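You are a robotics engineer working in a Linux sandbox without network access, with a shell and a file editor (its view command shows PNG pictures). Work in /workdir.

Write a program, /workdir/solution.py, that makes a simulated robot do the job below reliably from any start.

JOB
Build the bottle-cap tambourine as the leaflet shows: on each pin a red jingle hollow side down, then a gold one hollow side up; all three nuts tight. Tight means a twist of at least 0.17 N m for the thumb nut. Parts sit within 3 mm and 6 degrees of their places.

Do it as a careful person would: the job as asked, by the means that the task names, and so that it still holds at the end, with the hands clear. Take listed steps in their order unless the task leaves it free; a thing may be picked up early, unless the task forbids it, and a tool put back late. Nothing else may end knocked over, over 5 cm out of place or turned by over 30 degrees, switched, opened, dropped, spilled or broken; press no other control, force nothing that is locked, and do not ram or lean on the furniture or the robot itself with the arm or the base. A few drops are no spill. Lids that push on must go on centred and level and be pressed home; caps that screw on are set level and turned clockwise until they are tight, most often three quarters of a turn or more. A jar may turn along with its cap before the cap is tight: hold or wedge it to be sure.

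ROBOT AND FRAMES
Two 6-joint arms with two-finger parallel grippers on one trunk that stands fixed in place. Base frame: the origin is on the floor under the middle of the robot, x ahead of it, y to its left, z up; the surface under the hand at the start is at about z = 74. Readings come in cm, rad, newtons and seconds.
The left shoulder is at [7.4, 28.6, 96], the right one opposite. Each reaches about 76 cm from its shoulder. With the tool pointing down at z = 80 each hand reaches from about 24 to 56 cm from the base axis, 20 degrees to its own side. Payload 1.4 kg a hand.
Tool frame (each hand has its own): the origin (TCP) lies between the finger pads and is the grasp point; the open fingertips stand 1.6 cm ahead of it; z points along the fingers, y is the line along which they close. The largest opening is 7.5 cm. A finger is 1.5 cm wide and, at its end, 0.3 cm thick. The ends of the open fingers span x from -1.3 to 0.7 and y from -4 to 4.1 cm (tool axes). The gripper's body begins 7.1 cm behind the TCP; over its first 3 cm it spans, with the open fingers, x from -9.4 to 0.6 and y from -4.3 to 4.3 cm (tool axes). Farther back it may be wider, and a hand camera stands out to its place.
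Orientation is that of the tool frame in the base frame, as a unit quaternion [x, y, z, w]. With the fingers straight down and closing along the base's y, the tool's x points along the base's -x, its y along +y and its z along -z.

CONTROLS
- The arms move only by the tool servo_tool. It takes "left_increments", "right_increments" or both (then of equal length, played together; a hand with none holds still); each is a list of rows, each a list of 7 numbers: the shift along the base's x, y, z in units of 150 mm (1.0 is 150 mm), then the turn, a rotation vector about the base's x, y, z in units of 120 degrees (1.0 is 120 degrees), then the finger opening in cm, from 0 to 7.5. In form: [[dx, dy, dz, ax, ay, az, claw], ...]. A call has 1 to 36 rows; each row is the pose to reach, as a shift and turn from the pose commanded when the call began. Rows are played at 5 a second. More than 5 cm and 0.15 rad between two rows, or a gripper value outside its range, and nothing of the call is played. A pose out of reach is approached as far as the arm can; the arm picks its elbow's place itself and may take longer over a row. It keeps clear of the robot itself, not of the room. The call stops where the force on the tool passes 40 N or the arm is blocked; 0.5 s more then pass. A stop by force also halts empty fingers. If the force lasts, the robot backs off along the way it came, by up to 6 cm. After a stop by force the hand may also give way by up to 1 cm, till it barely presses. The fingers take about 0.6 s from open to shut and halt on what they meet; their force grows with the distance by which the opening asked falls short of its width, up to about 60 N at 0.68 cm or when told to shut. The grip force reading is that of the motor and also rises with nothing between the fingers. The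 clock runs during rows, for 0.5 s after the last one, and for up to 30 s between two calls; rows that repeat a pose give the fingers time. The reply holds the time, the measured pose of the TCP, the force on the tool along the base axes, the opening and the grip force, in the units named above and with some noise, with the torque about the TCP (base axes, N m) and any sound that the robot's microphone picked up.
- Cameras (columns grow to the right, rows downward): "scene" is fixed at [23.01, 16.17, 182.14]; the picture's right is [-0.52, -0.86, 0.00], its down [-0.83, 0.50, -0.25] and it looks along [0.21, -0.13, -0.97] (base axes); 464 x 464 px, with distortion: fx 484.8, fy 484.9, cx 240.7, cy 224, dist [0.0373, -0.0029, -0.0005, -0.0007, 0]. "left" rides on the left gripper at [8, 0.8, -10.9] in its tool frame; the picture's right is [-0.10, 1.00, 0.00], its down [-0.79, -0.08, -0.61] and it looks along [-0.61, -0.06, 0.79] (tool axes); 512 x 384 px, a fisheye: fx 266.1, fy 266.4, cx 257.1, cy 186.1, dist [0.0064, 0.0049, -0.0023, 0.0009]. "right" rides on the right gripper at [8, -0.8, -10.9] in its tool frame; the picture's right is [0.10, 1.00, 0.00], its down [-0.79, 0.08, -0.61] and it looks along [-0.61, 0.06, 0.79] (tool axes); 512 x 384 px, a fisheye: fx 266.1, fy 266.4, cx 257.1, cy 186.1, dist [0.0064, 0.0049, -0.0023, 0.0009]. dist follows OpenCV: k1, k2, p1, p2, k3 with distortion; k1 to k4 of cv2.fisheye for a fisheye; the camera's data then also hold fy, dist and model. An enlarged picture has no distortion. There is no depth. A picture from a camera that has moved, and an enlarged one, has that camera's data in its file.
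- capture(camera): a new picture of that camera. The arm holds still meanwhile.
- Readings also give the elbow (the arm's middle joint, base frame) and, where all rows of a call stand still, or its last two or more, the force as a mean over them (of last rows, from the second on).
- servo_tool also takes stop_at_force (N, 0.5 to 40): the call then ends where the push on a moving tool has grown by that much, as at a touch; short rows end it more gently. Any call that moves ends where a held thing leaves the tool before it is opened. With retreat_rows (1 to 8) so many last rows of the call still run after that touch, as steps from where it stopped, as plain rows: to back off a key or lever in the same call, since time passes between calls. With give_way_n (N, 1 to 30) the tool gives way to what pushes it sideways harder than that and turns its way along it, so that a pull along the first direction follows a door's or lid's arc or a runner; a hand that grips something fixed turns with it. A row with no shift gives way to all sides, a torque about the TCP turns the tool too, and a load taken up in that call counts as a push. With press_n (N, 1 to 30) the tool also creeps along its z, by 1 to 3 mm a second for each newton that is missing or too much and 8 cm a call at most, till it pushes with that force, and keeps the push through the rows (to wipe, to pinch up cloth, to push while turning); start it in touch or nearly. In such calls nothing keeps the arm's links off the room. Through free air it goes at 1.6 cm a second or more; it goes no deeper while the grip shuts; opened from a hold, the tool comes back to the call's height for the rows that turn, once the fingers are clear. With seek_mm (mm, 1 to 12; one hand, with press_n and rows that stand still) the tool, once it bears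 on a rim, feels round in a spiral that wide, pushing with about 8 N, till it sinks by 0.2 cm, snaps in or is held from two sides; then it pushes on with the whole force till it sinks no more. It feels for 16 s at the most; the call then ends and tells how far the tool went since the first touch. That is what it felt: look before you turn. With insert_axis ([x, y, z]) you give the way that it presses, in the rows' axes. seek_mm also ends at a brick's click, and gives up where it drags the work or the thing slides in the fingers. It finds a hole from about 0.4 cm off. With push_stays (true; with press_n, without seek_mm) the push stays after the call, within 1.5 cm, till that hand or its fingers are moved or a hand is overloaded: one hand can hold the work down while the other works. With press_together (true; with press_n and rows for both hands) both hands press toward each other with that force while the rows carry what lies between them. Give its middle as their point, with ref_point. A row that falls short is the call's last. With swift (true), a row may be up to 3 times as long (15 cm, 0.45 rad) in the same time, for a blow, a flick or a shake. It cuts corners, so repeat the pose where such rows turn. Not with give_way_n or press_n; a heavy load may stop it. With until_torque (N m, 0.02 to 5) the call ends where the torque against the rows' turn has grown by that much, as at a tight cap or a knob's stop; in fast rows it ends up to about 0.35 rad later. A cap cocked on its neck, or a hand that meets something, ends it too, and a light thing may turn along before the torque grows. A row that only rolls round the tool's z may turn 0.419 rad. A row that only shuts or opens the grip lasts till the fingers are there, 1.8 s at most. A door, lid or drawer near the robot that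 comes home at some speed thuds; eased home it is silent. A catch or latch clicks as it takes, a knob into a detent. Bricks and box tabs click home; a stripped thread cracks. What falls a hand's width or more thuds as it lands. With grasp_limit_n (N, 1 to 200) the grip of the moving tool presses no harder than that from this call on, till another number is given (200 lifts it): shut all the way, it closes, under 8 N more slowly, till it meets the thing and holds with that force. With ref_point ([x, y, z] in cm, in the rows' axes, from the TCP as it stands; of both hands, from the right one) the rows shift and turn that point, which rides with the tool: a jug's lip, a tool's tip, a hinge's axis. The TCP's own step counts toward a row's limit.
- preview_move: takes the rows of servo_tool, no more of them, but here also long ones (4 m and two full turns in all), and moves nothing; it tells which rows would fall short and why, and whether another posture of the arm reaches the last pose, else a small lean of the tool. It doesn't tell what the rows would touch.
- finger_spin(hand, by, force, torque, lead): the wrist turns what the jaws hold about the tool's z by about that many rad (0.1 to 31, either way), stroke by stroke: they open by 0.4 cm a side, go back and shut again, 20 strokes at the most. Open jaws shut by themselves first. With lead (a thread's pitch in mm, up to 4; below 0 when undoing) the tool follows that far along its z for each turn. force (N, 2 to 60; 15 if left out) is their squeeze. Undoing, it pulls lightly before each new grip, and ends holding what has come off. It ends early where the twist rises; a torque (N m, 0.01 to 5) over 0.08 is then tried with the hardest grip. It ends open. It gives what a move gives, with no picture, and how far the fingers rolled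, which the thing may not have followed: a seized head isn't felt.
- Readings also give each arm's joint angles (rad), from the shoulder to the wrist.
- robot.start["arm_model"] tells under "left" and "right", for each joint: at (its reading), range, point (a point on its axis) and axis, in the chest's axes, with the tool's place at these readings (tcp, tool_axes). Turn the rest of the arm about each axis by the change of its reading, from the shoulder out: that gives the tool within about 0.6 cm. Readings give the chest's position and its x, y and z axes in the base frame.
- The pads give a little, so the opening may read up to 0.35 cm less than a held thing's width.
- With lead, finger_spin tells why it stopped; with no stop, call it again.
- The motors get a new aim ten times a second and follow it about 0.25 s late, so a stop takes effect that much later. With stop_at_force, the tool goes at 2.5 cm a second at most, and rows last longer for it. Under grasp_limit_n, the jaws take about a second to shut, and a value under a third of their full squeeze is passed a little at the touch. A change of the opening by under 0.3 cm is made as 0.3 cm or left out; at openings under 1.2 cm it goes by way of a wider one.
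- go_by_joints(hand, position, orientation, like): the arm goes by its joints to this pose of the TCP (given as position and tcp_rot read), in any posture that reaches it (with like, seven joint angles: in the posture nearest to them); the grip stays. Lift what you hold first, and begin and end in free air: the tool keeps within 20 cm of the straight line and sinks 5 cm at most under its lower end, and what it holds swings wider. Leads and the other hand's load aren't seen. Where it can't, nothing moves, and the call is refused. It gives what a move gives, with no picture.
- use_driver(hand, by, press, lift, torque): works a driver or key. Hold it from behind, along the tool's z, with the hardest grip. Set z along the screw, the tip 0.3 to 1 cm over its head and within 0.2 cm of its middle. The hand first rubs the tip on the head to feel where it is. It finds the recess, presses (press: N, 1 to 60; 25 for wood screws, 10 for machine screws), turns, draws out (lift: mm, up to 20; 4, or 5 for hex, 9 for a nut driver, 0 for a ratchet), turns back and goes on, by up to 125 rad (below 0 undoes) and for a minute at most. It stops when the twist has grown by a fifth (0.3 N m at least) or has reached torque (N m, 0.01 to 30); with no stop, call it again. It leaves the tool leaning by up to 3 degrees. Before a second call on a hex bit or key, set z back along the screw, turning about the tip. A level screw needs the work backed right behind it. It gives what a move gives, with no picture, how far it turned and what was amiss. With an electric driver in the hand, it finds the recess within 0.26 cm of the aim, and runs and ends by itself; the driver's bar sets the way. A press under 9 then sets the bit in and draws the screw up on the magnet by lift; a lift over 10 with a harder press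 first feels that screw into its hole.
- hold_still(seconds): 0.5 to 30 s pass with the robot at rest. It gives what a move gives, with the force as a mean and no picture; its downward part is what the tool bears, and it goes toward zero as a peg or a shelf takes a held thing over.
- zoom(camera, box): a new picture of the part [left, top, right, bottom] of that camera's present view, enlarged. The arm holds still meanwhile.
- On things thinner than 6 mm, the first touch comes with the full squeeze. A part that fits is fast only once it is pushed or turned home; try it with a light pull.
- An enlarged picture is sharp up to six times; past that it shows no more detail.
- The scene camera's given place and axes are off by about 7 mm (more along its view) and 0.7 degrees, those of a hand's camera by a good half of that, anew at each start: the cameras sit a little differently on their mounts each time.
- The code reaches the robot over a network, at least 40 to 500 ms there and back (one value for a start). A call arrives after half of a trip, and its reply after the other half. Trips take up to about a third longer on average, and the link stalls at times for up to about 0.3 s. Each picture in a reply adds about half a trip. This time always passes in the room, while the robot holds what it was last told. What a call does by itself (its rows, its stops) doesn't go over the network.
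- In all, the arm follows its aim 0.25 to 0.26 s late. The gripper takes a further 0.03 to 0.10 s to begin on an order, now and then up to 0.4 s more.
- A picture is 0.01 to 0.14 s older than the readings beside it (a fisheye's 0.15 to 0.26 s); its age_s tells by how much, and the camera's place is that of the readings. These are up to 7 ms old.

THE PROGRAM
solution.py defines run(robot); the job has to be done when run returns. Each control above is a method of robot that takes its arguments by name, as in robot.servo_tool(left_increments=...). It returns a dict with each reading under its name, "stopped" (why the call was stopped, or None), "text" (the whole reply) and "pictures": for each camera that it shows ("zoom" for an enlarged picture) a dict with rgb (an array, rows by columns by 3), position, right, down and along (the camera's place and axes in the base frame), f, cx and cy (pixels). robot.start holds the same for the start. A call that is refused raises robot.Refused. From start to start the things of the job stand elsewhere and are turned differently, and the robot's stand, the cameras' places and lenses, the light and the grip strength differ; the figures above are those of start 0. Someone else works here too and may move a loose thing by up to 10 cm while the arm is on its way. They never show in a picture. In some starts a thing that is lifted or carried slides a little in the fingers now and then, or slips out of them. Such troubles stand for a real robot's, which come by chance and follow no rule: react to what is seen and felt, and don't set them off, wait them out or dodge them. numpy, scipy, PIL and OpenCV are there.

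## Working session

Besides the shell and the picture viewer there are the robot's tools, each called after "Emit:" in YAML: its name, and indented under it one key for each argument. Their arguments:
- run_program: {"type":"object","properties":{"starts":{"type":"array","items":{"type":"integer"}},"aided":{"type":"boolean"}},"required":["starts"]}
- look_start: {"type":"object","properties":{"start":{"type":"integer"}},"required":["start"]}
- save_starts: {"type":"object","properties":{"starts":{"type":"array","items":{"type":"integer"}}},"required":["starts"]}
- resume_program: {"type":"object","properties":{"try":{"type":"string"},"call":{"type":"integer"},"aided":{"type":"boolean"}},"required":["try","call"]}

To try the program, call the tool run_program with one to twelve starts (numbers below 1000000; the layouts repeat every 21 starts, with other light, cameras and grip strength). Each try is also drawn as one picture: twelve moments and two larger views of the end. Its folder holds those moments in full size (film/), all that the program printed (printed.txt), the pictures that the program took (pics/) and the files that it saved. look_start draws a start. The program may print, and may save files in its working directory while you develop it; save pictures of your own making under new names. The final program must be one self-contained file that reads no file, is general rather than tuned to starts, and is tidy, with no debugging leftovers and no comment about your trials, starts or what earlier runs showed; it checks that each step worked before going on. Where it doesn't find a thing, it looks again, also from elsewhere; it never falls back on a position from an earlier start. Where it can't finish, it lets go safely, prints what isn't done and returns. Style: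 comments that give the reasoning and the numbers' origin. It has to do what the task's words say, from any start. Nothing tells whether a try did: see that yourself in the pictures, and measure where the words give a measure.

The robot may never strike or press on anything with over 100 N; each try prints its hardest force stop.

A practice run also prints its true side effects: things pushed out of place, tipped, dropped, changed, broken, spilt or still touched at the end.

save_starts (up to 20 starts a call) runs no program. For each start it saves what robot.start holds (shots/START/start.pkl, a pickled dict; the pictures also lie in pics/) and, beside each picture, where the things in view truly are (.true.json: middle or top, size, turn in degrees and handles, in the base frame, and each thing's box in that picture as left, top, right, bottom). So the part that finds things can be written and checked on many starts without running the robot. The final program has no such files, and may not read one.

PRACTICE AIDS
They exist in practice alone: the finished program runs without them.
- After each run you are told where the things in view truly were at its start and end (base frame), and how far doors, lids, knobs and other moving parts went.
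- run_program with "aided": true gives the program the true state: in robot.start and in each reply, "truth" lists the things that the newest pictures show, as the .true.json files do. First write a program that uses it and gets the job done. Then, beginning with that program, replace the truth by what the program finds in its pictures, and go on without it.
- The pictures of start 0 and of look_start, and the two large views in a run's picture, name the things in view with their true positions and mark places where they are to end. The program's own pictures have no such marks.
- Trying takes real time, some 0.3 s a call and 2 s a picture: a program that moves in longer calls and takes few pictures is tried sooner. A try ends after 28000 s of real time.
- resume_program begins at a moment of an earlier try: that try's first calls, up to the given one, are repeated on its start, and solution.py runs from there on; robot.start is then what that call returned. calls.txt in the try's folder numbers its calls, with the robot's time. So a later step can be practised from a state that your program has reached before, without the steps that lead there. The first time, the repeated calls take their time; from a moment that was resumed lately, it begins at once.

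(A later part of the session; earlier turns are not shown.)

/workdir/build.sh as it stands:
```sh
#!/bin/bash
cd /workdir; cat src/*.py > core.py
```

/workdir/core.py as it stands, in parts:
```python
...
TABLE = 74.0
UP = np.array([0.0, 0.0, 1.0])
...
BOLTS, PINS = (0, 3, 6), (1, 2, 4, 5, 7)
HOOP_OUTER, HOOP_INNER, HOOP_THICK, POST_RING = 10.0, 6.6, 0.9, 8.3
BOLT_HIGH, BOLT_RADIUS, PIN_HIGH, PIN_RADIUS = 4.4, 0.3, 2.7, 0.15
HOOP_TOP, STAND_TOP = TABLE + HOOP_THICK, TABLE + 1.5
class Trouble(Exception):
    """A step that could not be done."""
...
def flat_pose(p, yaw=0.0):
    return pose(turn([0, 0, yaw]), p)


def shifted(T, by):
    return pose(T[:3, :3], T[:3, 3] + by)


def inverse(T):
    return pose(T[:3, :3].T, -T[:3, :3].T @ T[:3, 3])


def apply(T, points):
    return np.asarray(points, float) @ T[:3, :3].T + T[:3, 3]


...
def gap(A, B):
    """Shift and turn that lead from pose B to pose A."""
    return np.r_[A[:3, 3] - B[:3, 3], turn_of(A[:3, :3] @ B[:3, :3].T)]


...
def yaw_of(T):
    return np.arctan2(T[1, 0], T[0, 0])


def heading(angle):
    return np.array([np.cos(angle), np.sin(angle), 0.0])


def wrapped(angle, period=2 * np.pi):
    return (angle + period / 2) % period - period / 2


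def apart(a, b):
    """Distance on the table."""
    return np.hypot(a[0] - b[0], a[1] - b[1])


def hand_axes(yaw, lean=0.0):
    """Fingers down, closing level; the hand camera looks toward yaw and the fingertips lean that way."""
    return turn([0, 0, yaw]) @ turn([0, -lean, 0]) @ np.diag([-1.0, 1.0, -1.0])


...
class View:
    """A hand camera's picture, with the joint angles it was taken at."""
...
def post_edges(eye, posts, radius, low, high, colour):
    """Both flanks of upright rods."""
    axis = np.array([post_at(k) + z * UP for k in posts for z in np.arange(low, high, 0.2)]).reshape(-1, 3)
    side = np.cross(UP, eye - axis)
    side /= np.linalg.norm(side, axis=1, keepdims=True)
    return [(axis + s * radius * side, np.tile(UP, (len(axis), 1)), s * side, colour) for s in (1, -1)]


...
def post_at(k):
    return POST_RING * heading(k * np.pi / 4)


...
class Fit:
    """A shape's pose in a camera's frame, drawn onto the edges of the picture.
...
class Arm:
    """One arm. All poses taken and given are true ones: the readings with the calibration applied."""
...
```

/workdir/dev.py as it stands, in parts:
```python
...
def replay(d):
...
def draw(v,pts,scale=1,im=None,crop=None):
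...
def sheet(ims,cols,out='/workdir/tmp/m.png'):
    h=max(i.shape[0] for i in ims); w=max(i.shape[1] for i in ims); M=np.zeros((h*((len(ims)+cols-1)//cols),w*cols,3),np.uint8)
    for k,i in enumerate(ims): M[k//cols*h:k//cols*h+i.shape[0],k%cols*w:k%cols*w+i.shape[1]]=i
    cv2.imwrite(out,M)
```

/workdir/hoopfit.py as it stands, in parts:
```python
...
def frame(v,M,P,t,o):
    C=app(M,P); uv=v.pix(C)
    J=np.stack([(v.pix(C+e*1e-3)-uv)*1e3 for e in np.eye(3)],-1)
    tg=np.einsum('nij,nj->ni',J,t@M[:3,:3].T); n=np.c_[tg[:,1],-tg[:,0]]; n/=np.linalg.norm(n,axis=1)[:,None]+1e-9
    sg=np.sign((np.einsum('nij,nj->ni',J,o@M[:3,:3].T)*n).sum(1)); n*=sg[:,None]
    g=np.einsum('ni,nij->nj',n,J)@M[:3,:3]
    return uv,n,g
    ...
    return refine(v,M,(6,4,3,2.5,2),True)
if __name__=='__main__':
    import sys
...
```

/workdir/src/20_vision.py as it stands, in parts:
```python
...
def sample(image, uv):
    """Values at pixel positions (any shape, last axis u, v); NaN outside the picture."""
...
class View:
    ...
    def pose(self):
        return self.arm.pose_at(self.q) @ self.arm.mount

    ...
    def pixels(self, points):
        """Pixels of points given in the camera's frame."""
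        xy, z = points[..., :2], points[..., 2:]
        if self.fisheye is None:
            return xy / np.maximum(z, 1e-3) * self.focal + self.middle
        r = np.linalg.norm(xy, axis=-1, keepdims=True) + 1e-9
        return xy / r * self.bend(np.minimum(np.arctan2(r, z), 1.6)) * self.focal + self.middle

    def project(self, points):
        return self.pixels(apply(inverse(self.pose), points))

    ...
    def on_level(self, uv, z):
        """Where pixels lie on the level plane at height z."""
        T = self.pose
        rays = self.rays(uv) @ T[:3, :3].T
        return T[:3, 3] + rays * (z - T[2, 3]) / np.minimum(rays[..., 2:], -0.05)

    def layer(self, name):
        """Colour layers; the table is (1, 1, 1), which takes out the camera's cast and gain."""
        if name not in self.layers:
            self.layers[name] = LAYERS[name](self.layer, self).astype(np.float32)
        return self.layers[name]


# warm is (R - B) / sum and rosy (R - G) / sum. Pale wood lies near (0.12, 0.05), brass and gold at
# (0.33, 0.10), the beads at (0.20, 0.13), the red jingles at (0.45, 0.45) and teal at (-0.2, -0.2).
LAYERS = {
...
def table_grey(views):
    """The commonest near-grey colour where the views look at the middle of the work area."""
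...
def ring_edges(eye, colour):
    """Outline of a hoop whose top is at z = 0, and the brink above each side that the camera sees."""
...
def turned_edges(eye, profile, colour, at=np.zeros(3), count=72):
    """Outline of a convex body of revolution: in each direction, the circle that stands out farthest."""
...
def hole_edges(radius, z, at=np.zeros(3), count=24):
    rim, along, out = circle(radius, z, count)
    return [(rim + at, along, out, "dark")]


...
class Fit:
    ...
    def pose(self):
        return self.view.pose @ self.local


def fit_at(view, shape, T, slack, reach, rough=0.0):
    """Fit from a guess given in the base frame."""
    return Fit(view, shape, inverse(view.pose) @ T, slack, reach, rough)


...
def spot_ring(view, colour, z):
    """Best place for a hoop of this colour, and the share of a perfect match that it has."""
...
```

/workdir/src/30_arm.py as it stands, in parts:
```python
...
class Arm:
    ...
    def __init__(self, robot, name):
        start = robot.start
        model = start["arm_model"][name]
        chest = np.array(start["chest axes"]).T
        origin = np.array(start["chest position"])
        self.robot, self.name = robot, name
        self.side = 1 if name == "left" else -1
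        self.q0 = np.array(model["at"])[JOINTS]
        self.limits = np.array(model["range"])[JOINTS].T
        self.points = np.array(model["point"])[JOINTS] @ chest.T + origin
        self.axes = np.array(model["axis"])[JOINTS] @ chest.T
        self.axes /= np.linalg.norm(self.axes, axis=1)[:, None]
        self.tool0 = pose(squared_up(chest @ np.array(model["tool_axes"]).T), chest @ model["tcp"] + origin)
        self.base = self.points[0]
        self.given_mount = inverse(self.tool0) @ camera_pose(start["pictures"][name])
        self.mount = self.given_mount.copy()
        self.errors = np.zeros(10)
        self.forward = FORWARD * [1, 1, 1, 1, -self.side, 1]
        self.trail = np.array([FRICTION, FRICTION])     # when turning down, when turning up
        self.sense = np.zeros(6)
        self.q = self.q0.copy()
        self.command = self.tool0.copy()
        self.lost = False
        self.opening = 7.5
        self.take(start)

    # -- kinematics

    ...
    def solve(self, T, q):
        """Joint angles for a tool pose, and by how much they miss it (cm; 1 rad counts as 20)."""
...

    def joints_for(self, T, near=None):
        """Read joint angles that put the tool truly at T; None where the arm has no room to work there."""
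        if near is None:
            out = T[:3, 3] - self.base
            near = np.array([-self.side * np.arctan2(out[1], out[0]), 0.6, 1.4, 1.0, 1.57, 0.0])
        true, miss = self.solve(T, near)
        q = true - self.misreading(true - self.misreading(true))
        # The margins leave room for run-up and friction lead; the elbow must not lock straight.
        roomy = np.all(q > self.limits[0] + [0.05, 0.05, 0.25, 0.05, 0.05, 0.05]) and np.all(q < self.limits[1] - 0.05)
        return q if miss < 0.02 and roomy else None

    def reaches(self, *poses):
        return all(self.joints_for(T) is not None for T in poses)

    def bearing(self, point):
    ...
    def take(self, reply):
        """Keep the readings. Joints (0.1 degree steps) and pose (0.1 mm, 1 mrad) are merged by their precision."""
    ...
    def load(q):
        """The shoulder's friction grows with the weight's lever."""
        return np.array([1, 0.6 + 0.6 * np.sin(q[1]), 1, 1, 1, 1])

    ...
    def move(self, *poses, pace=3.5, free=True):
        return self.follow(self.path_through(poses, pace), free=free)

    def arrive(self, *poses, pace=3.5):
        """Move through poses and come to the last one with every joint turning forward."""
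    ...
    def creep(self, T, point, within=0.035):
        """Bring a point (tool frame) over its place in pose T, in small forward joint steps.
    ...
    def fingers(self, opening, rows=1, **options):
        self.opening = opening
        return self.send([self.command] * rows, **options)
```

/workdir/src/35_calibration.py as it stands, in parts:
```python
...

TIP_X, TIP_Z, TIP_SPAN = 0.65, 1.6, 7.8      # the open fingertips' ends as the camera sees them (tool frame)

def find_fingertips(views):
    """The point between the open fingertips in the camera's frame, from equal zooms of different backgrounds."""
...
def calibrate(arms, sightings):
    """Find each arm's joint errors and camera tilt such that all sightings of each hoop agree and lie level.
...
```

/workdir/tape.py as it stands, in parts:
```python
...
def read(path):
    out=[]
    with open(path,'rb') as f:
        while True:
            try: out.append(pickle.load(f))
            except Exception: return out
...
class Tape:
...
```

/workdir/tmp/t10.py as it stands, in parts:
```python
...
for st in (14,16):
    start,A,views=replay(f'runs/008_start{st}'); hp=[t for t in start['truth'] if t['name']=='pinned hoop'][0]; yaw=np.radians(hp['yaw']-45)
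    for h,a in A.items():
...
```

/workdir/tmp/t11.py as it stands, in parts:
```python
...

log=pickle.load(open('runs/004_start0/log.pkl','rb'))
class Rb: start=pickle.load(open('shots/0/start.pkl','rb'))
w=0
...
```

```bash
cd /workdir; sed -i 's/^TIP_X, TIP_Z, TIP_SPAN = 0.65, 1.6, 7.8 /TIP_X, TIP_Z, TIP_SPAN = 0.61, 1.27, 7.83/' src/35_calibration.py
cat >> src/20_vision.py <<'E'


def spot_yaw(fits):
    """The turn of the bare hoop: pins are brass, bolts are colourless where wood lies behind them."""
    angles = np.radians(np.arange(360))
    brass, steel = np.zeros(360), np.zeros(360)
    for fit in fits:
        M = fit.local @ flat_pose([0, 0, 0], -yaw_of(fit.pose))

        def along(layer, low, high):
            rods = [[POST_RING * heading(a) + z * UP for z in np.linspace(low, high, 7)] for a in angles]
            values = np.nan_to_num(sample(fit.view.layer(layer), fit.view.pixels(apply(M, rods)))).mean(1)
            return np.maximum(values - np.maximum(np.roll(values, 4), np.roll(values, -4)), 0)

        brass += along("gold", 0.3, 2.4)
        steel += along("plain", 0.2, 1.0)
    pin = ndimage.gaussian_filter1d(brass - steel, 1, mode="wrap")
    score = sum(np.roll(pin, -45 * k) for k in PINS) - sum(np.roll(pin, -45 * k) for k in BOLTS)
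    return angles[score.argmax()]


class Kind:
    """A small part: circles (radius, height) of its outline, and the height at which it waits."""

    def __init__(self, name, colour, profile, hole, rest):
        self.name, self.colour, self.profile, self.hole, self.rest = name, colour, profile, hole, rest
        self.radius, self.high = np.max(profile, axis=0)
        self.rough = 0.1 if "jingle" in name else 0.05      # teeth and corners stand out of the outline

    def edges(self, eye):
        return turned_edges(eye, self.profile, self.colour) + (hole_edges(self.hole, self.high) if self.hole else [])


RED = Kind("red jingle", "red", [(1.54, 0), (1.38, 0.45), (1.25, 0.6)], 0, 76.2)
GOLD = Kind("gold jingle", "gold", [(1.25, 0), (1.38, 0.15), (1.54, 0.6)], 0, 76.7)
BEAD = Kind("bead", "brown", [(1.0, 0), (1.0, 2.2)], 0.36, TABLE)
NUT = Kind("nut", "gold", [(1.236, 0), (1.236, 0.9)], 0.325, TABLE)


def spot_parts(view, kind, z):
    """Patches of a kind's colour and size, if it lay at height z: (place, share of wood around it)."""
    mask = (ndimage.gaussian_filter(view.layer(kind.colour), 0.6) > 0.5).astype(np.uint8)
    labels, _ = ndimage.label(ndimage.binary_fill_holes(mask) if view.fisheye is None else mask)
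    eye, found = view.pose[:3, 3], []
    for label, box in enumerate(ndimage.find_objects(labels), 1):
        if min(box[0].start, box[1].start) < 2 or box[0].stop > mask.shape[0] - 2 or box[1].stop > mask.shape[1] - 2:
            continue
        uv = np.argwhere(labels[box] == label)[:, ::-1] + [box[1].start, box[0].start]
        if len(uv) < 12:
            continue
        place = view.on_level(uv.mean(0), z + kind.high / 2) - UP * kind.high / 2
        outline = view.project(place + turned_edges(eye - place, kind.profile, kind.colour, count=24)[0][0])
        model = cv2.convexHull(outline.astype(np.float32))
        area, middle = cv2.contourArea(model), outline.mean(0)
        within = np.mean([cv2.pointPolygonTest(model, (float(u), float(v)), True) > -1.5 for u, v in uv[::len(uv) // 40 + 1]])
        if not (0.5 < len(uv) / max(area, 1) < 1.6 and within > 0.75):
            continue
        around = middle + (outline - middle) * (1.3 + 2 / np.sqrt(area / np.pi))
        found.append((place, *(np.nan_to_num(sample(view.layer(n), around)).mean() for n in ("plain", "table"))))
    return found
E
./build.sh; cat > tmp/t12.py <<'E'
from dev import *
def prepare(d):
    start,A,views=replay(d)
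    S={HOOP_TOP:[],76.4:[]}
    for h,a in A.items():
        vs=[v for v in views if v.arm is a]; a.grey=table_grey([v for v in vs if v.box is None])
        a.fingertips=find_fingertips([v for v in vs if v.box and v.box[1]==0])
        for v in vs:
            for col,z in (('wood',HOOP_TOP),('teal',76.4)):
              p,sc=spot_ring(v,col,z)
              if sc>0.4:
                f=fit_at(v,lambda e:ring_edges(e,col),flat_pose(p),[3,3,2,.08,.08,1e-3],1.5)
                if f.share>0.6: S[z].append(f)
    m=calibrate(list(A.values()),S); print(m.round(1))
    return start,A,views,S
if __name__=='__main__':
  for d in sys.argv[1:]:
    start,A,views,S=prepare(d)
    print('yaw',np.degrees(spot_yaw([f for f in S[HOOP_TOP] if f.view.box])),[(t['yaw']-45)%360 for t in start['truth'] if t['name']=='pinned hoop'],[round(np.degrees(spot_yaw([f]))) for f in S[HOOP_TOP]])
    for k,n in ((RED,'red jingle'),(GOLD,'gold jingle'),(BEAD,'spacer bead'),(NUT,'thumb nut')):
        tr=np.array([t['centre'] for t in start['truth'] if t['name']==n]); print(k.name)
        for v in views:
            if v.box: continue
            s=''
            for p,pl,tb in spot_parts(v,k,k.rest):
                d=np.hypot(*(tr[:,:2]-p[:2]).T).min(); s+=' %s(%.1f,%.1f)'%('*%.1f'%d if d<2.5 else p[:2].round(),pl,tb)
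            if s: print('  ',v.call,s)
E
./py tmp/t12.py runs/008_start14 runs/008_start16
```

```text
[3.8 2.9 2.7 3.8 4.1 3.5 2.9 1.7 1.6 2.2 2.1 2.  1.1 2.3]
yaw 351.0 [351.0] [351, 351, 351, 351, 351, 351, 351, 126, 351, 351]
red jingle
   4  *1.6(0.1,0.1) *1.5(0.0,0.0) *1.4(0.0,0.0) *1.4(0.0,0.0)
   9  *0.4(0.0,0.0) *0.5(0.0,0.0)
   11  *0.9(0.0,0.0)
   22  *1.2(0.0,0.0) *1.2(0.0,0.0) *1.4(0.0,0.0) *1.2(0.0,0.0)
   25  *0.7(0.0,0.0) *0.7(0.0,0.0) *0.7(0.0,0.0) *0.7(0.0,0.0) *0.6(0.0,0.0)
   27  *0.7(0.0,0.0) *0.6(0.0,0.0) *0.6(0.0,0.0) *0.6(0.0,0.0)
gold jingle
   2  [110.  -1.](0.8,0.7)
   4  *1.7(0.7,0.7) *1.5(0.4,0.4) *1.5(0.4,0.4) *1.3(0.4,0.4) [ 48. -43.](0.8,0.7) [ 66. -21.](1.0,1.0)
   6  [113.  -5.](0.8,0.7)
   9  *0.7(0.3,0.3) *1.0(0.3,0.3) *1.1(0.3,0.3) [115.   3.](0.8,0.7)
   11  *1.1(0.4,0.4) *1.3(0.3,0.3)
   22  [ 49. -43.](1.0,1.0) *1.3(0.4,0.4) *1.1(0.4,0.4) *1.4(0.4,0.4) *1.1(0.4,0.4) *1.1(0.3,0.3) [ 59. -41.](1.0,1.0) [ 67. -21.](1.0,1.0)
   25  [ 50. -41.](1.0,1.0) *0.8(0.5,0.5) *0.7(0.3,0.3) *0.7(0.3,0.3) [ 60. -40.](1.0,1.0) *0.6(0.5,0.5) [ 67. -20.](1.0,1.0)
   27  [ 49. -41.](1.0,1.0) *0.6(0.6,0.5) [ 59. -39.](1.0,1.0) *0.6(0.3,0.3) *0.6(0.3,0.3) *1.1(0.2,0.1)
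bead
   2  *0.3(1.0,1.0) *0.3(1.0,1.0) *0.4(1.0,1.0) [ 35. 122.](0.0,0.0) [139. -21.](0.7,0.4) [145.  -5.](0.5,0.4)
   4  [ 51. -14.](0.0,0.0) [ 48. -34.](0.1,0.0) [147.  28.](0.5,0.2) [138.  15.](0.5,0.2) [174.  29.](0.5,0.4)
   6  *0.3(1.0,1.0) [ 97. 103.](0.0,0.0) [109. 121.](0.0,0.0) [131. 128.](0.0,0.0) [137. 156.](0.0,0.0)
   9  *0.3(0.9,0.9) [ 53. -14.](0.0,0.0) [ 53. -20.](0.0,0.0) [156. -49.](0.3,0.1)
   11  *0.3(1.0,1.0) *0.4(1.0,1.0) *0.4(1.0,1.0) [ 50. -21.](0.3,0.0) [147.  11.](0.5,0.3)
   22  [ 52. -20.](0.0,0.0) [ 53. -30.](0.0,0.0) [ 52. -25.](0.0,0.0) [ 53. -36.](0.0,0.0) [152.  27.](0.5,0.3)
   25  [ 53. -35.](0.0,0.0) [ 53. -30.](0.0,0.0) [ 53. -25.](0.0,0.0) [ 52. -19.](0.0,0.0) [ 52. -14.](0.0,0.0) *0.3(1.0,1.0) *0.3(1.0,1.0) [157.  12.](0.4,0.3) [114.  79.](0.5,0.5) [158.   8.](0.5,0.3)
   27  [ 47. -13.](0.2,0.0) *0.7(1.0,1.0) [19. 94.](0.0,0.0) [22. 97.](0.0,0.0) [ 34. 107.](0.0,0.0) [140.   1.](0.5,0.3) [149.  13.](0.5,0.2) [176.   8.](0.5,0.4)
nut
   2  [118.  -4.](0.8,0.7)
   4  [ 55. -12.](0.5,0.5) [ 55. -18.](0.4,0.4) [ 55. -23.](0.4,0.4) [ 56. -29.](0.4,0.4) [ 51. -43.](0.9,0.8) [ 70. -20.](1.0,1.0)
   6  [122. -10.](0.8,0.6)
   9  [ 55. -18.](0.2,0.2) [ 56. -24.](0.2,0.2) [ 56. -30.](0.2,0.2) [124.   0.](0.7,0.5)
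   11  [ 56. -17.](0.3,0.3) [ 56. -23.](0.3,0.3)
   22  [ 51. -44.](1.0,1.0) [ 55. -17.](0.3,0.3) [ 55. -23.](0.3,0.3) [ 55. -12.](0.3,0.3) [ 56. -29.](0.4,0.4) [ 56. -34.](0.4,0.3) *1.2(1.0,1.0) [ 70. -20.](1.0,1.0)
   25  [ 52. -43.](1.0,1.0) [ 56. -36.](0.3,0.3) [ 56. -30.](0.3,0.3) [ 56. -24.](0.3,0.3) *0.9(1.0,1.0) [ 56. -18.](0.5,0.5) [ 55. -12.](0.3,0.3) [ 71. -19.](1.0,1.0)
   27  [ 51. -43.](1.0,1.0) [ 56. -35.](0.5,0.4) *0.7(1.0,1.0) [ 56. -30.](0.4,0.3) [ 56. -24.](0.4,0.3) [ 55. -19.](0.2,0.1)
[ 1.1  1.2 17.2  4.2  3.4  1.7  1.2  0.7  1.6  2.6  2.   3.   3.5  1.9]
yaw 237.00000000000003 [235.0] [237, 237, 237, 237, 237, 237, 237, 102, 237, 237, 237, 237]
red jingle
   4  *1.1(0.0,0.0) *1.4(0.0,0.0) *1.4(0.0,0.0) *1.6(0.0,0.0)
   11  *1.4(0.0,0.0) *1.6(0.3,0.3)
   22  *1.4(0.0,0.0) *1.2(0.0,0.0) *1.4(0.0,0.0) *1.1(0.0,0.0) *1.5(0.0,0.0)
   27  *1.7(0.0,0.0) *1.6(0.0,0.0) *1.4(0.0,0.0)
gold jingle
   4  *1.4(0.5,0.3) *1.5(0.3,0.3) *1.5(0.3,0.3) *1.7(0.5,0.5) [108.   1.](0.9,0.8)
   11  *1.1(0.5,0.3) *1.7(0.7,0.6)
   22  *1.5(0.3,0.3) *1.4(0.3,0.3) *1.6(0.3,0.3) *1.8(0.5,0.5) *1.4(0.5,0.4) [ 66. -37.](1.0,1.0) [111.   4.](0.8,0.8)
   25  *1.3(0.3,0.3) *1.3(0.3,0.3) [ 66. -36.](1.0,1.0) [111.  -3.](0.8,0.7)
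   27  [ 38. -35.](0.8,0.8) *1.7(0.3,0.3) *1.6(0.3,0.3) *1.5(0.3,0.3) [109.  -7.](0.8,0.7)
bead
   2  *2.2(1.0,1.0) [55.  7.](1.0,1.0)
   4  [140.  23.](0.5,0.3) [138.   3.](0.7,0.4) [154.  -8.](0.4,0.2) [146. -19.](0.4,0.2) [184. -13.](0.5,0.4)
   6  *1.7(0.8,0.8) [120. 124.](0.0,0.0) [148. -55.](0.6,0.4) [134. 139.](0.0,0.0)
   9  *1.4(1.0,1.0) *1.6(1.0,1.0)
   11  *1.6(1.0,1.0) *1.5(1.0,1.0)
   22  [ 51. -36.](0.0,0.0) [159.   4.](0.6,0.3)
   25  *1.6(1.0,1.0) *1.7(1.0,1.0)
   27  *1.8(1.0,1.0) *2.0(1.0,1.0) [143. -36.](0.4,0.2) [151. -27.](0.4,0.1) [181. -39.](0.5,0.4) [137. -12.](0.7,0.4) [140.   7.](0.5,0.4)
nut
   4  [ 55. -30.](0.4,0.1) [ 55. -41.](0.4,0.3) [ 54. -47.](0.4,0.4) [ 54. -53.](0.4,0.3) [116.   4.](0.8,0.7)
   11  [ 54. -52.](0.5,0.2) [ 54. -58.](0.5,0.5)
   22  [ 54. -41.](0.3,0.3) [ 55. -35.](0.3,0.3) [ 54. -47.](0.3,0.3) [ 54. -53.](0.3,0.3) [ 55. -30.](0.3,0.3) [ 70. -37.](1.0,1.0) *2.4(1.0,1.0) [119.   9.](0.8,0.7)
   25  [ 54. -37.](0.3,0.3) [ 55. -31.](0.3,0.3) *2.2(1.0,1.0) [ 70. -37.](1.0,1.0)
   27  [ 39. -36.](1.0,1.0) [ 54. -43.](0.3,0.3) [ 55. -37.](0.3,0.3) [ 55. -31.](0.4,0.3) [ 70. -37.](1.0,1.0) [116.  -6.](0.8,0.6)
```

```bash
cd /workdir; cat > tmp/t13.py <<'E'
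from dev import *
log=pickle.load(open('runs/004_start0/log.pkl','rb'))
class Rb: start=pickle.load(open('shots/0/start.pkl','rb'))
A={h:Arm(Rb,h) for h in ('left','right')}; vs=[]
for e in log:
    if e['kind']=='move': A[e['h']].take(e['r'])
    elif e['cam']!='scene': vs.append(View(A[e['cam']],e['pic']))
A['left'].grey=np.array([154,159,159.]); A['right'].grey=np.array([150,151,154.]); ims=[]
for v in vs[-8:]:
    for k in (RED,GOLD,BEAD,NUT):
        for p,pl,tb in spot_parts(v,k,k.rest):
            f=fit_at(v,k.edges,flat_pose(p),[2,2,2,.05,.05,1e-3],0.6,k.rough)
            print(int(v.focal[0]),k.name,p,'%.1f'%pl,f.pose[:3,3],np.degrees(f.pose[:2,2]),'%.2f'%f.share)
            if v.focal[0]>900 and f.share>.6:
                uv=np.vstack([v.pixels(apply(f.local,e[0])) for e in k.edges(inverse(f.local)[:3,3])]); c=uv.mean(0)
                ims.append(draw(v,[f.found,uv],1.3,crop=[c[0]-115,c[1]-115,c[0]+115,c[1]+115]))
sheet(ims,4)
E
./py tmp/t13.py
```

```text
468 gold jingle [ 51.56 -22.4   76.7 ] 0.2 [ 50.87 -22.23  77.62] [-1.25  0.4 ] 0.62
468 gold jingle [ 51.58 -16.82  76.7 ] 0.2 [ 50.98 -17.05  77.51] [-3.37 -1.71] 0.62
1023 gold jingle [ 51.6 -16.8  76.7] 0.2 [ 50.78 -17.14  77.8 ] [-0.84  0.84] 0.55
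266 red jingle [ 46.77 -39.48  76.2 ] 0.3 [ 46.11 -38.99  76.96] [-2.73  0.81] 0.61
266 red jingle [ 46.66 -28.51  76.2 ] 0.0 [ 46.1  -28.49  76.86] [-3.58  0.11] 1.00
266 red jingle [ 46.6  -23.61  76.2 ] 0.0 [ 45.74 -23.26  77.03] [-2.57  1.09] 0.56
266 gold jingle [ 31.6  -15.69  76.7 ] 1.0 [ 32.78 -12.36  73.02] [-1.63 -2.66] 0.56
266 gold jingle [ 33.99 -27.53  76.7 ] 0.9 [ 36.87 -27.27  71.07] [-1.79 -0.47] 0.78
266 gold jingle [ 52.28 -28.5   76.7 ] 0.3 [ 51.8  -28.44  77.47] [-0.02 -0.15] 0.38
266 gold jingle [ 52.16 -23.03  76.7 ] 0.3 [ 56.24 -22.32  74.82] [2.98 4.26] 0.60
266 nut [ 32.43 -13.31  74.  ] 1.0 [ 32.52 -13.08  73.78] [-0.27  0.13] 0.74
266 nut [ 35.27 -27.42  74.  ] 0.9 [ 35.19 -27.41  74.11] [-0.05 -0.6 ] 0.85
266 nut [ 57.07 -28.58  74.  ] 0.1 [ 60.15 -28.47  72.67] [ 0.91 -1.44] 0.38
266 nut [ 56.94 -22.05  74.  ] 0.2 [ 57.33 -21.99  74.22] [1.82 0.4 ] 0.31
468 red jingle [ 46.83 -28.46  76.2 ] 0.0 [ 45.69 -28.43  77.2 ] [-3.12  0.17] 0.93
468 red jingle [ 46.78 -23.56  76.2 ] 0.0 [ 45.57 -23.29  77.22] [-2.97  0.71] 0.47
468 gold jingle [ 33.99 -27.5   76.7 ] 0.9 [ 36.   -27.31  72.56] [-4.26  0.16] 0.54
468 gold jingle [ 52.49 -28.44  76.7 ] 0.3 [ 52.01 -28.39  77.39] [-0.37 -0.02] 0.36
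468 gold jingle [ 52.38 -22.92  76.7 ] 0.3 [ 54.86 -22.65  75.7 ] [2.35 5.85] 0.51
468 bead [ 49.41 -31.7   74.  ] 0.0 [ 48.33 -31.9   75.07] [0.62 1.87] 0.12
468 nut [ 35.28 -27.38  74.  ] 0.9 [ 35.12 -27.39  74.31] [-0.44 -0.23] 0.86
468 nut [ 57.33 -28.5   74.  ] 0.2 [ 57.89 -28.42  74.03] [ 2.82 -1.73] 0.21
468 nut [ 57.19 -21.93  74.  ] 0.2 [ 58.01 -21.8   73.91] [2.49 0.1 ] 0.22
1023 gold jingle [ 34.   -27.49  76.7 ] 0.8 [ 35.96 -27.31  72.66] [-4.12  0.08] 0.50
1023 nut [ 35.29 -27.38  74.  ] 0.9 [ 35.12 -27.39  74.34] [-1.49 -0.02] 0.74
266 bead [28.4  42.22 74.  ] 1.0 [28.45 42.54 73.34] [1.68 3.79] 0.86
266 bead [33.72 28.4  74.  ] 1.0 [33.63 28.33 73.84] [1.97 1.92] 0.94
266 bead [38.81 18.24 74.  ] 1.0 [38.73 18.27 74.01] [2.4  0.95] 1.00
266 bead [ 57.47 -24.73  74.  ] 0.0 [ 57.09 -24.98  73.66] [ 0.4  -0.19] 0.22
468 bead [33.72 28.43 74.  ] 1.0 [33.55 28.38 74.09] [1.8  2.15] 0.93
468 bead [38.89 18.22 74.  ] 0.8 [38.49 18.55 74.4 ] [2.   1.38] 1.00
1023 bead [33.72 28.45 74.  ] 0.8 [33.5  28.4  74.25] [1.33 2.26] 0.93
```

View /workdir/tmp/m.png

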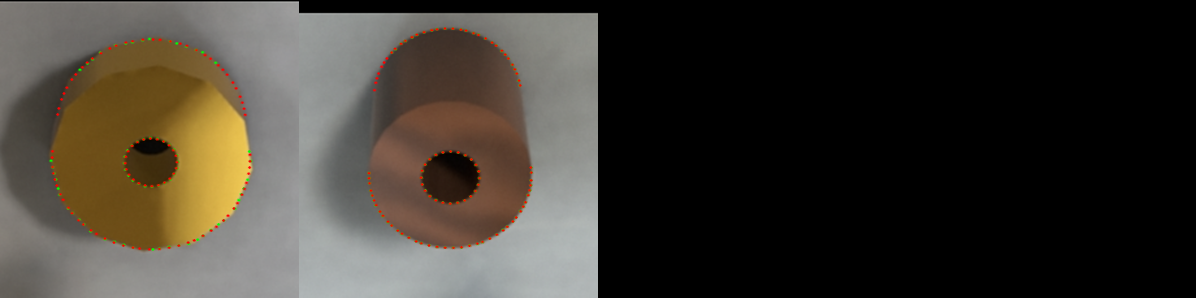

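```bash
cd /workdir; python - <<'E'
s=open('src/30_arm.py').read()
s=s.replace("""        self.opening = 7.5
        self.take(start)
""","""        self.opening = 7.5
        self.take(start)
        self.lens = View(self, start["pictures"][name])
""")
s=s.replace("""    def joints_for(self, T, near=None):
        \"\"\"Read joint angles that put the tool truly at T; None where the arm has no room to work there.\"\"\"
        if near is None:
            out = T[:3, 3] - self.base
            near = np.array([-self.side * np.arctan2(out[1], out[0]), 0.6, 1.4, 1.0, 1.57, 0.0])
        true, miss = self.solve(T, near)
""","""    def joints_for(self, T):
        \"\"\"Read joint angles that put the tool truly at T; None where the arm has no room to work there.\"\"\"
        bearing = self.bearing(T[:3, 3])
        roll = wrapped(np.arctan2(-T[0, 1], T[1, 1]) - bearing)
        true, miss = self.solve(T, np.array([-self.side * bearing, 0.6, 1.4, 1.0, 1.57, self.roll_sense * roll]))
""")
s=s.replace("""    def reaches(self, *poses):
        return all(self.joints_for(T) is not None for T in poses)
""","""    def reaches(self, *poses, bent=0.3):
        \"\"\"Whether the arm gets to all poses with the elbow bent by that much (rad) at least.\"\"\"
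        return all(q is not None and q[2] > bent for q in map(self.joints_for, poses))
""")
s=s.replace("""        self.base = self.points[0]
""","""        self.base = self.points[0]
        self.roll_sense = np.sign(self.axes[5, 2])
""")
s+='''    # -- sight

    def capture(self):
        return View(self, self.robot.capture(camera=self.name)["pictures"][self.name])

    def zoom(self, middle, half):
        """Enlarge the square around a pixel, kept inside the picture."""
        u, v = np.clip(middle, half, np.array(self.lens.rgb.shape[1::-1]) - half)
        box = [int(round(x)) for x in (u - half, v - half, u + half, v + half)]
        return View(self, self.robot.zoom(camera=self.name, box=box)["pictures"]["zoom"])

    def zoom_on(self, point, half):
        return self.zoom(self.lens.pixels(apply(inverse(self.pose @ self.mount), point)), half)

'''
open('src/30_arm.py','w').write(s)
E
cat > src/40_job.py <<'E'

# ---------------------------------------------------------------- the job

FINGERTIP = 1.6         # cm from the TCP to the ends of the fingers
CARRY = 83.0            # TCP height at which a held part clears the bolts by a finger's breadth
TEAL_TOP = STAND_TOP + HOOP_THICK
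LEANS = (0.0, 0.1, 0.2, 0.3, 0.4, 0.5, 0.58)    # rad; leaning the fingers outward adds up to 14 cm of reach


def raised(T, by):
    return shifted(T, by * UP)


def at_height(T, z):
    return raised(T, z - T[2, 3])


def merged(places, within=2.5):
    """Mean places of clusters, the most often seen first."""
    groups = []
    for place in places:
        near = [g for g in groups if apart(np.mean(g, axis=0), place) < within]
        near[0].append(place) if near else groups.append([place])
    return [np.median(g, axis=0) for g in sorted(groups, key=len, reverse=True)]


class Job:
    def __init__(self, robot):
        self.robot = robot
        self.arms = self.left, self.right = Arm(robot, "left"), Arm(robot, "right")
        self.hoop = self.teal = None        # pose of the hoop's top; place of the teal hoop's top
        self.loose = {}                     # kind: places of the parts that still wait
        self.fitted = {kind: [] for kind in (RED, GOLD, BEAD, NUT)}      # kind: posts that have theirs

    # -- looking around

    def outlook(self, arm, radius, inward, lean):
        bearing = -arm.side * inward
        return pose(hand_axes(bearing, lean), np.r_[(arm.base + radius * heading(bearing))[:2], 95])

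    def park(self, arm):
        T = self.outlook(arm, 27, -0.45, 0.15)
        if np.abs(gap(T, arm.pose)).max() > 1.5:
            arm.move(at_height(arm.pose, max(arm.pose[2, 3], 86)), T, pace=4.5)

    def other(self, arm):
        return self.left if arm is self.right else self.right

    def sweep(self, arm):
        """Wide pictures of the arm's half of the table."""
        self.park(self.other(arm))
        views = []
        for outlook in ((29, -0.3, 0.15), (38, -0.2, 0.42), (38, 0.25, 0.42), (30, 0.55, 0.15)):
            arm.arrive(self.outlook(arm, *outlook), pace=4.5)
            views.append(arm.capture())
        return views

    def sight_ring(self, view, colour, z):
        place, match = spot_ring(view, colour, z)
        if match > 0.35:
            fit = fit_at(view, lambda eye: ring_edges(eye, colour), flat_pose(place), [3, 3, 2, 0.08, 0.08, 1e-3], 1.5)
            return fit if fit.share > 0.55 else None

    def circle_hoop(self, arm, place):
        """Zooms of the hoop from above, from both sides and from low down."""
        views = []
        for choices in ([(0, lean, 31) for lean in (0.05, 0.15, 0.25, 0.35, 0.45)],
                        [(roll, lean, 28) for roll in (0.9, 0.7, 0.5, 0.3) for lean in (0.35, 0.5, 0.62)],
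                        [(0, 0.65, 27)],
                        [(roll, lean, 28) for roll in (-0.9, -0.7, -0.5, -0.3) for lean in (0.35, 0.5, 0.62)]):
            for roll, lean, distance in choices:
                R = hand_axes(arm.bearing(place) - arm.side * roll, lean)
                sight = R @ [-np.sin(0.33), 0, np.cos(0.33)]      # the middle of what the fingers leave in view
                T = pose(R, place - distance * sight - R @ arm.mount[:3, 3])
                if arm.reaches(T, bent=0.65):
                    arm.arrive(T, pace=4.5)
                    views.append(arm.zoom([256, 130], 130))
                    break
        return views

    def survey(self):
        """Find everything, and calibrate the arms on the two hoops."""
        self.views, rings = [], {HOOP_TOP: [], TEAL_TOP: []}
        for arm in self.arms:
            views = self.sweep(arm)
            arm.grey = table_grey(views)
            for colour, z in (("wood", HOOP_TOP), ("teal", TEAL_TOP)):
                rings[z] += filter(None, (self.sight_ring(view, colour, z) for view in views))
            if not rings[HOOP_TOP]:
                raise Trouble("the pinned hoop is not in sight")
            zooms = self.circle_hoop(arm, max(rings[HOOP_TOP], key=lambda fit: fit.share).pose[:3, 3])
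            arm.fingertips = find_fingertips(zooms)
            rings[HOOP_TOP] += filter(None, (self.sight_ring(view, "wood", HOOP_TOP) for view in zooms))
            self.views += views
        log("misfits", calibrate(self.arms, rings).round(1))
        sharp = [fit for fit in rings[HOOP_TOP] if fit.view.fisheye is None]
        self.hoop = flat_pose([*np.median([fit.pose[:2, 3] for fit in sharp], axis=0), HOOP_TOP], spot_yaw(sharp))
        self.teal = np.r_[np.median([fit.pose[:2, 3] for fit in rings[TEAL_TOP]], axis=0), TEAL_TOP]
        for kind in self.fitted:
            self.loose[kind] = merged(place for view in self.views for place in self.waiting(view, kind))
            log(kind.name, np.round(self.loose[kind], 1)[:, :2].tolist())

    def waiting(self, view, kind):
        """Places of the loose parts of a kind. Jingles wait over the wooden tray, the rest on the bare table."""
        return [place for place, plain, _ in spot_parts(view, kind, kind.rest)
                if (plain < 0.75) == (kind.rest > TABLE) and min(apart(place, arm.base) for arm in self.arms) < 76]

    # -- small parts

    def grip_pose(self, kind, place, yaw, lean):
        """The hand's pose with its pads on a part that stands at place."""
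        R = hand_axes(yaw, lean)
        height, depth = {RED: (0.1, 0.65), GOLD: (0.5, 0.65), BEAD: (1.3, 0.8), NUT: (0.6, 0.4)}[kind]
        return pose(R, place + height * UP - R @ [0, 0, FINGERTIP - depth])

    def find_part(self, arm, kind, place):
        view = arm.zoom_on(place + kind.high * UP, 70)
        places = [p for p, *_ in spot_parts(view, kind, place[2]) if apart(p, place) < 2.6]
        if places:
            place = min(places, key=lambda p: apart(p, place))
            fit = fit_at(view, kind.edges, flat_pose(place), [1, 1, 0.15, 0.01, 0.01, 1e-3], 0.5, kind.rough)
            log("   found", kind.name, fit.pose[:3, 3], "share %.2f" % fit.share)
            if fit.share > 0.4:
                return fit.pose[:3, 3]

    def held_part(self, arm, kind, guess):
        """The part's pose in the tool's frame."""
        view = arm.zoom_on(apply(arm.pose @ guess, kind.high / 2 * UP), 46)
        fit = Fit(view, kind.edges, inverse(arm.mount) @ guess, [0.5, 0.5, 0.3, 0.03, 0.03, 1e-3], 0.5, kind.rough)
        held = arm.mount @ fit.local
        log("   held", gap(held, guess)[:3], np.degrees(gap(held, guess)[3:]), "share %.2f" % fit.share)
        return held

    def pick(self, arm, kind, place, lean):
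        yaw = arm.bearing(place)
        arm.opening = 2 * kind.radius + 1.4
        hover = raised(self.grip_pose(kind, place, yaw, lean), kind.high + 1.8)
        arm.arrive(at_height(arm.pose, max(CARRY, arm.pose[2, 3])), at_height(hover, CARRY), hover)
        place = self.find_part(arm, kind, place)
        grip = self.grip_pose(kind, place, yaw, lean)
        arm.arrive(raised(grip, kind.high + 1.2), grip, pace=1.5)
        log("   grip off", gap(arm.pose, grip)[:3])
        arm.fingers(0, grasp_limit_n=15)
        log("   width", arm.width, arm.reply[arm.name + "_grip_force"])
        guess = inverse(arm.pose) @ flat_pose(place)
        self.held_part(arm, kind, guess)
        arm.move(raised(arm.pose, 1.2), pace=0.5)
        arm.move(at_height(arm.pose, CARRY))
        return self.held_part(arm, kind, guess)

    def hoop_edges(self, eye):
        edges = ring_edges(eye, "wood") + post_edges(eye, BOLTS, BOLT_RADIUS, 0.3, 3.5, "plain")
        for k in PINS:
            covered = 0.7 * sum(k in self.fitted[kind] for kind in (RED, GOLD))
            edges += post_edges(eye, [k], PIN_RADIUS, 0.3 + covered, PIN_HIGH - 0.2, "gold")
        return edges

    def refit_hoop(self, arm, k, reach):
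        view = arm.zoom_on(apply(self.hoop, post_at(k)), 125)
        fit = fit_at(view, self.hoop_edges, self.hoop, [1, 1, 0.3, 0.005, 0.005, 0.03], reach)
        log("   hoop", gap(fit.pose, self.hoop)[:3], np.degrees(gap(fit.pose, self.hoop)[3:]), "share %.2f" % fit.share)
        self.hoop = flat_pose([*fit.pose[:2, 3], HOOP_TOP], yaw_of(fit.pose))
        return fit.pose

    def thread(self, arm, kind, held, k, lean):
        high = PIN_HIGH if k in PINS else BOLT_HIGH
        tip = apply(self.hoop, post_at(k) + high * UP)
        R = hand_axes(arm.bearing(tip), lean)

        def over(tip, by):
            return pose(R, tip + by * UP - R @ held[:3, 3])

        arm.arrive(at_height(over(tip, 0), CARRY), over(tip, 0.7))
        tip = apply(self.refit_hoop(arm, k, 0.7), post_at(k) + high * UP)
        t = arm.reply["t"]
        good = arm.creep(over(tip, 0.5), held[:3, 3])
        log("   crept", good, "%.1f s" % (arm.reply["t"] - t), (arm.pose @ held)[:3, 3] - tip)
        arm.move(over(tip, -0.8), pace=0.3, free=False)
        log("   down", (arm.pose @ held)[:3, 3] - tip, arm.reply[arm.name + "_force"])
        self.held_part(arm, kind, held)
        seat = {RED: 0.8, GOLD: 0.9, BEAD: 0.3}[kind]
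        arm.move(over(tip, seat - high), pace=0.5, free=False)
        log("   seat", (arm.pose @ held)[:3, 3] - tip - (seat - high) * UP, arm.reply[arm.name + "_force"])
        arm.fingers(2 * kind.radius + 1.4)
        arm.move(at_height(arm.pose, CARRY), pace=1.5)
        self.fitted[kind].append(k)

    def fit_part(self, arm, kind, k):
        place = min(self.loose[kind], key=lambda p: apart(p, self.hoop[:3, 3]))
        post = apply(self.hoop, post_at(k) + 0.5 * UP)
        lean = next(lean for bent in (0.7, 0.4) for lean in LEANS if arm.reaches(
            *(raised(self.grip_pose(kind, p, arm.bearing(p), lean), by) for p in (place, post) for by in (0, 7)), bent=bent))
        log(kind.name, "to", k, "lean", lean, "t", arm.reply["t"])
        self.park(self.other(arm))
        held = self.pick(arm, kind, place, lean)
        self.loose[kind] = [p for p in self.loose[kind] if p is not place]
        self.thread(arm, kind, held, k, lean)

    def steps(self):
        if self.hoop is None:
            self.survey()
            checkpoint(self)
        for arm, kind, posts in ((self.right, RED, PINS), (self.right, GOLD, PINS), (self.left, BEAD, BOLTS)):
            for k in posts:
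                if k not in self.fitted[kind]:
                    self.fit_part(arm, kind, k)
                    checkpoint(self)


def log(*words):
    print(*words)


def checkpoint(job):
    pass
E
./build.sh
cat > harness.py <<'E'
"""Development only: taping, checkpoints and resuming."""
import sys; sys.path.insert(0,'/workdir')
import pickle, io, traceback, numpy as np, core
from tape import Tape, End
np.set_printoptions(precision=2,suppress=True,linewidth=200)
KINDS=lambda:{k.name:k for k in vars(core).values() if isinstance(k,core.Kind)}
class P(pickle.Pickler):
    def persistent_id(s,o):
        if isinstance(o,Tape): return 'robot'
        if isinstance(o,core.Kind): return o.name
class U(pickle.Unpickler):
    def persistent_load(s,i): return s.robot if i=='robot' else KINDS()[i]
def _getstate(v):
    d=dict(v.__dict__); d['layers']={}; return d
core.View.__getstate__=_getstate
def load(path,robot):
    u=U(open(path,'rb')); u.robot=robot; return u.load()
def go(robot,resume=None,body=None,quiet=True):
    """resume: (run dir, call)."""
    tape=Tape(robot); base=resume[1] if resume else 0
    lf=open('log.txt','w')
    def log(*w):
        print('[%d]'%(base+tape.i),*w,file=lf,flush=True)
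        if not quiet: print(*w)
    def checkpoint(job):
        with open('ck_%d.pkl'%(base+tape.i),'wb') as f: P(f).dump(job)
        log('checkpoint')
    core.log=log; core.checkpoint=checkpoint
    job=load('/workdir/runs/%s/ck_%d.pkl'%resume,tape) if resume else core.Job(tape)
    with open('ck_start.pkl','wb') as f: P(f).dump(job)
    try: (body or core.Job.steps)(job)
    except Exception:
        log(traceback.format_exc()); print(traceback.format_exc()[-400:])
    return job
def offline(d,body=None,upto=None,quiet=True):
    """Replay a run's tape through the present code; returns the job and all fits made."""
    tape=Tape(None,d+'/tape.pkl',upto or 0); fits=[]
    init=core.Fit.__init__
    def spy(s,view,shape,*a,**k):
        init(s,view,shape,*a,**k); s.shape=shape; s.call=tape.i; s.args=(a,k); s.model=[e for e in shape(core.inverse(s.local)[:3,3])]; fits.append(s)
    core.Fit.__init__=spy; core.log=(lambda *w:None) if quiet else (lambda *w:print('[%d]'%tape.i,*w))
    job=load(d+'/ck_start.pkl',tape)
    try: (body or core.Job.steps)(job)
    except End: pass
    except Exception: traceback.print_exc()
    core.Fit.__init__=init
    return job,fits
E
cat > solution.py <<'E'
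import sys; sys.path.insert(0,'/workdir')
import harness
def run(robot):
    harness.go(robot)
E
```

```text
(no output)
```

Emit:
run_program:
  starts: [7]

```text
start 7: the program ran to its end; ended at 450 s after 316 calls; force stops 0; side effects: none; picture: runs/009_start7/film.png
truly, at the start (base frame, cm): pinned hoop middle [43.4, -4.0, 76.6], turned 0.0 degrees; teal hoop middle [36.8, 26.0, 75.9], turned -90.0 degrees; red jingle middle [39.0, -27.0, 76.5], turned -101.0 degrees; gold jingle middle [44.5, -28.1, 77.0], turned -101.0 degrees; red jingle middle [38.0, -32.1, 76.5], turned -78.0 degrees; gold jingle middle [43.5, -33.2, 77.0], turned -78.0 degrees; red jingle middle [37.0, -37.2, 76.5], turned -55.0 degrees; gold jingle middle [42.5, -38.3, 77.0], turned -55.0 degrees; red jingle middle [35.9, -42.3, 76.5], turned -32.0 degrees; gold jingle middle [41.4, -43.4, 77.0], turned -32.0 degrees; red jingle middle [34.9, -47.4, 76.5], turned -9.0 degrees; gold jingle middle [40.4, -48.5, 77.0], turned -9.0 degrees; spacer bead middle [27.3, 3.1, 75.1], turned 46.0 degrees; spacer bead middle [25.3, 11.1, 75.1], turned -53.0 degrees; spacer bead middle [21.1, 8.1, 75.1], turned -74.0 degrees; thumb nut middle [28.3, -15.2, 74.4], turned -66.0 degrees
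truly, at the end (base frame, cm): pinned hoop middle [43.3, -3.9, 76.6], turned 0.0 degrees; teal hoop middle [36.8, 26.0, 75.9], turned -90.0 degrees; red jingle middle [51.5, -3.7, 75.2], turned -76.0 degrees; gold jingle middle [48.5, -5.0, 74.8], turned -40.0 degrees; red jingle middle [52.1, 3.9, 74.3], turned -80.0 degrees; gold jingle middle [49.2, 2.1, 75.2], turned -34.0 degrees; red jingle middle [37.2, 2.0, 75.2], turned 6.0 degrees; gold jingle middle [37.3, 2.0, 75.9], turned 6.0 degrees; red jingle middle [35.0, -3.8, 75.2], turned 35.0 degrees; gold jingle middle [35.0, -3.8, 75.9], turned 33.0 degrees; red jingle middle [43.3, -12.1, 75.2], turned 50.0 degrees; gold jingle middle [43.4, -12.1, 75.9], turned 48.0 degrees; spacer bead middle [49.2, -9.7, 76.0], turned 58.0 degrees; spacer bead middle [45.5, -4.3, 74.9], turned 89.0 degrees; spacer bead middle [21.1, 8.1, 75.1], turned -74.0 degrees; thumb nut middle [28.3, -15.2, 74.4], turned -66.0 degrees
ile "/workdir/harness.py", line 31, in go
    try: (body or core.Job.steps)(job)
         ~~~~~~~~~~~~~~~~~~~~~~~~^^^^^
  File "/workdir/core.py", line 907, in steps
    self.fit_part(arm, kind, k)
    ~~~~~~~~~~~~~^^^^^^^^^^^^^^
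  File "/workdir/core.py", line 890, in fit_part
    place = min(self.loose[kind], key=lambda p: apart(p, self.hoop[:3, 3]))
ValueError: min() iterable argument is empty
```

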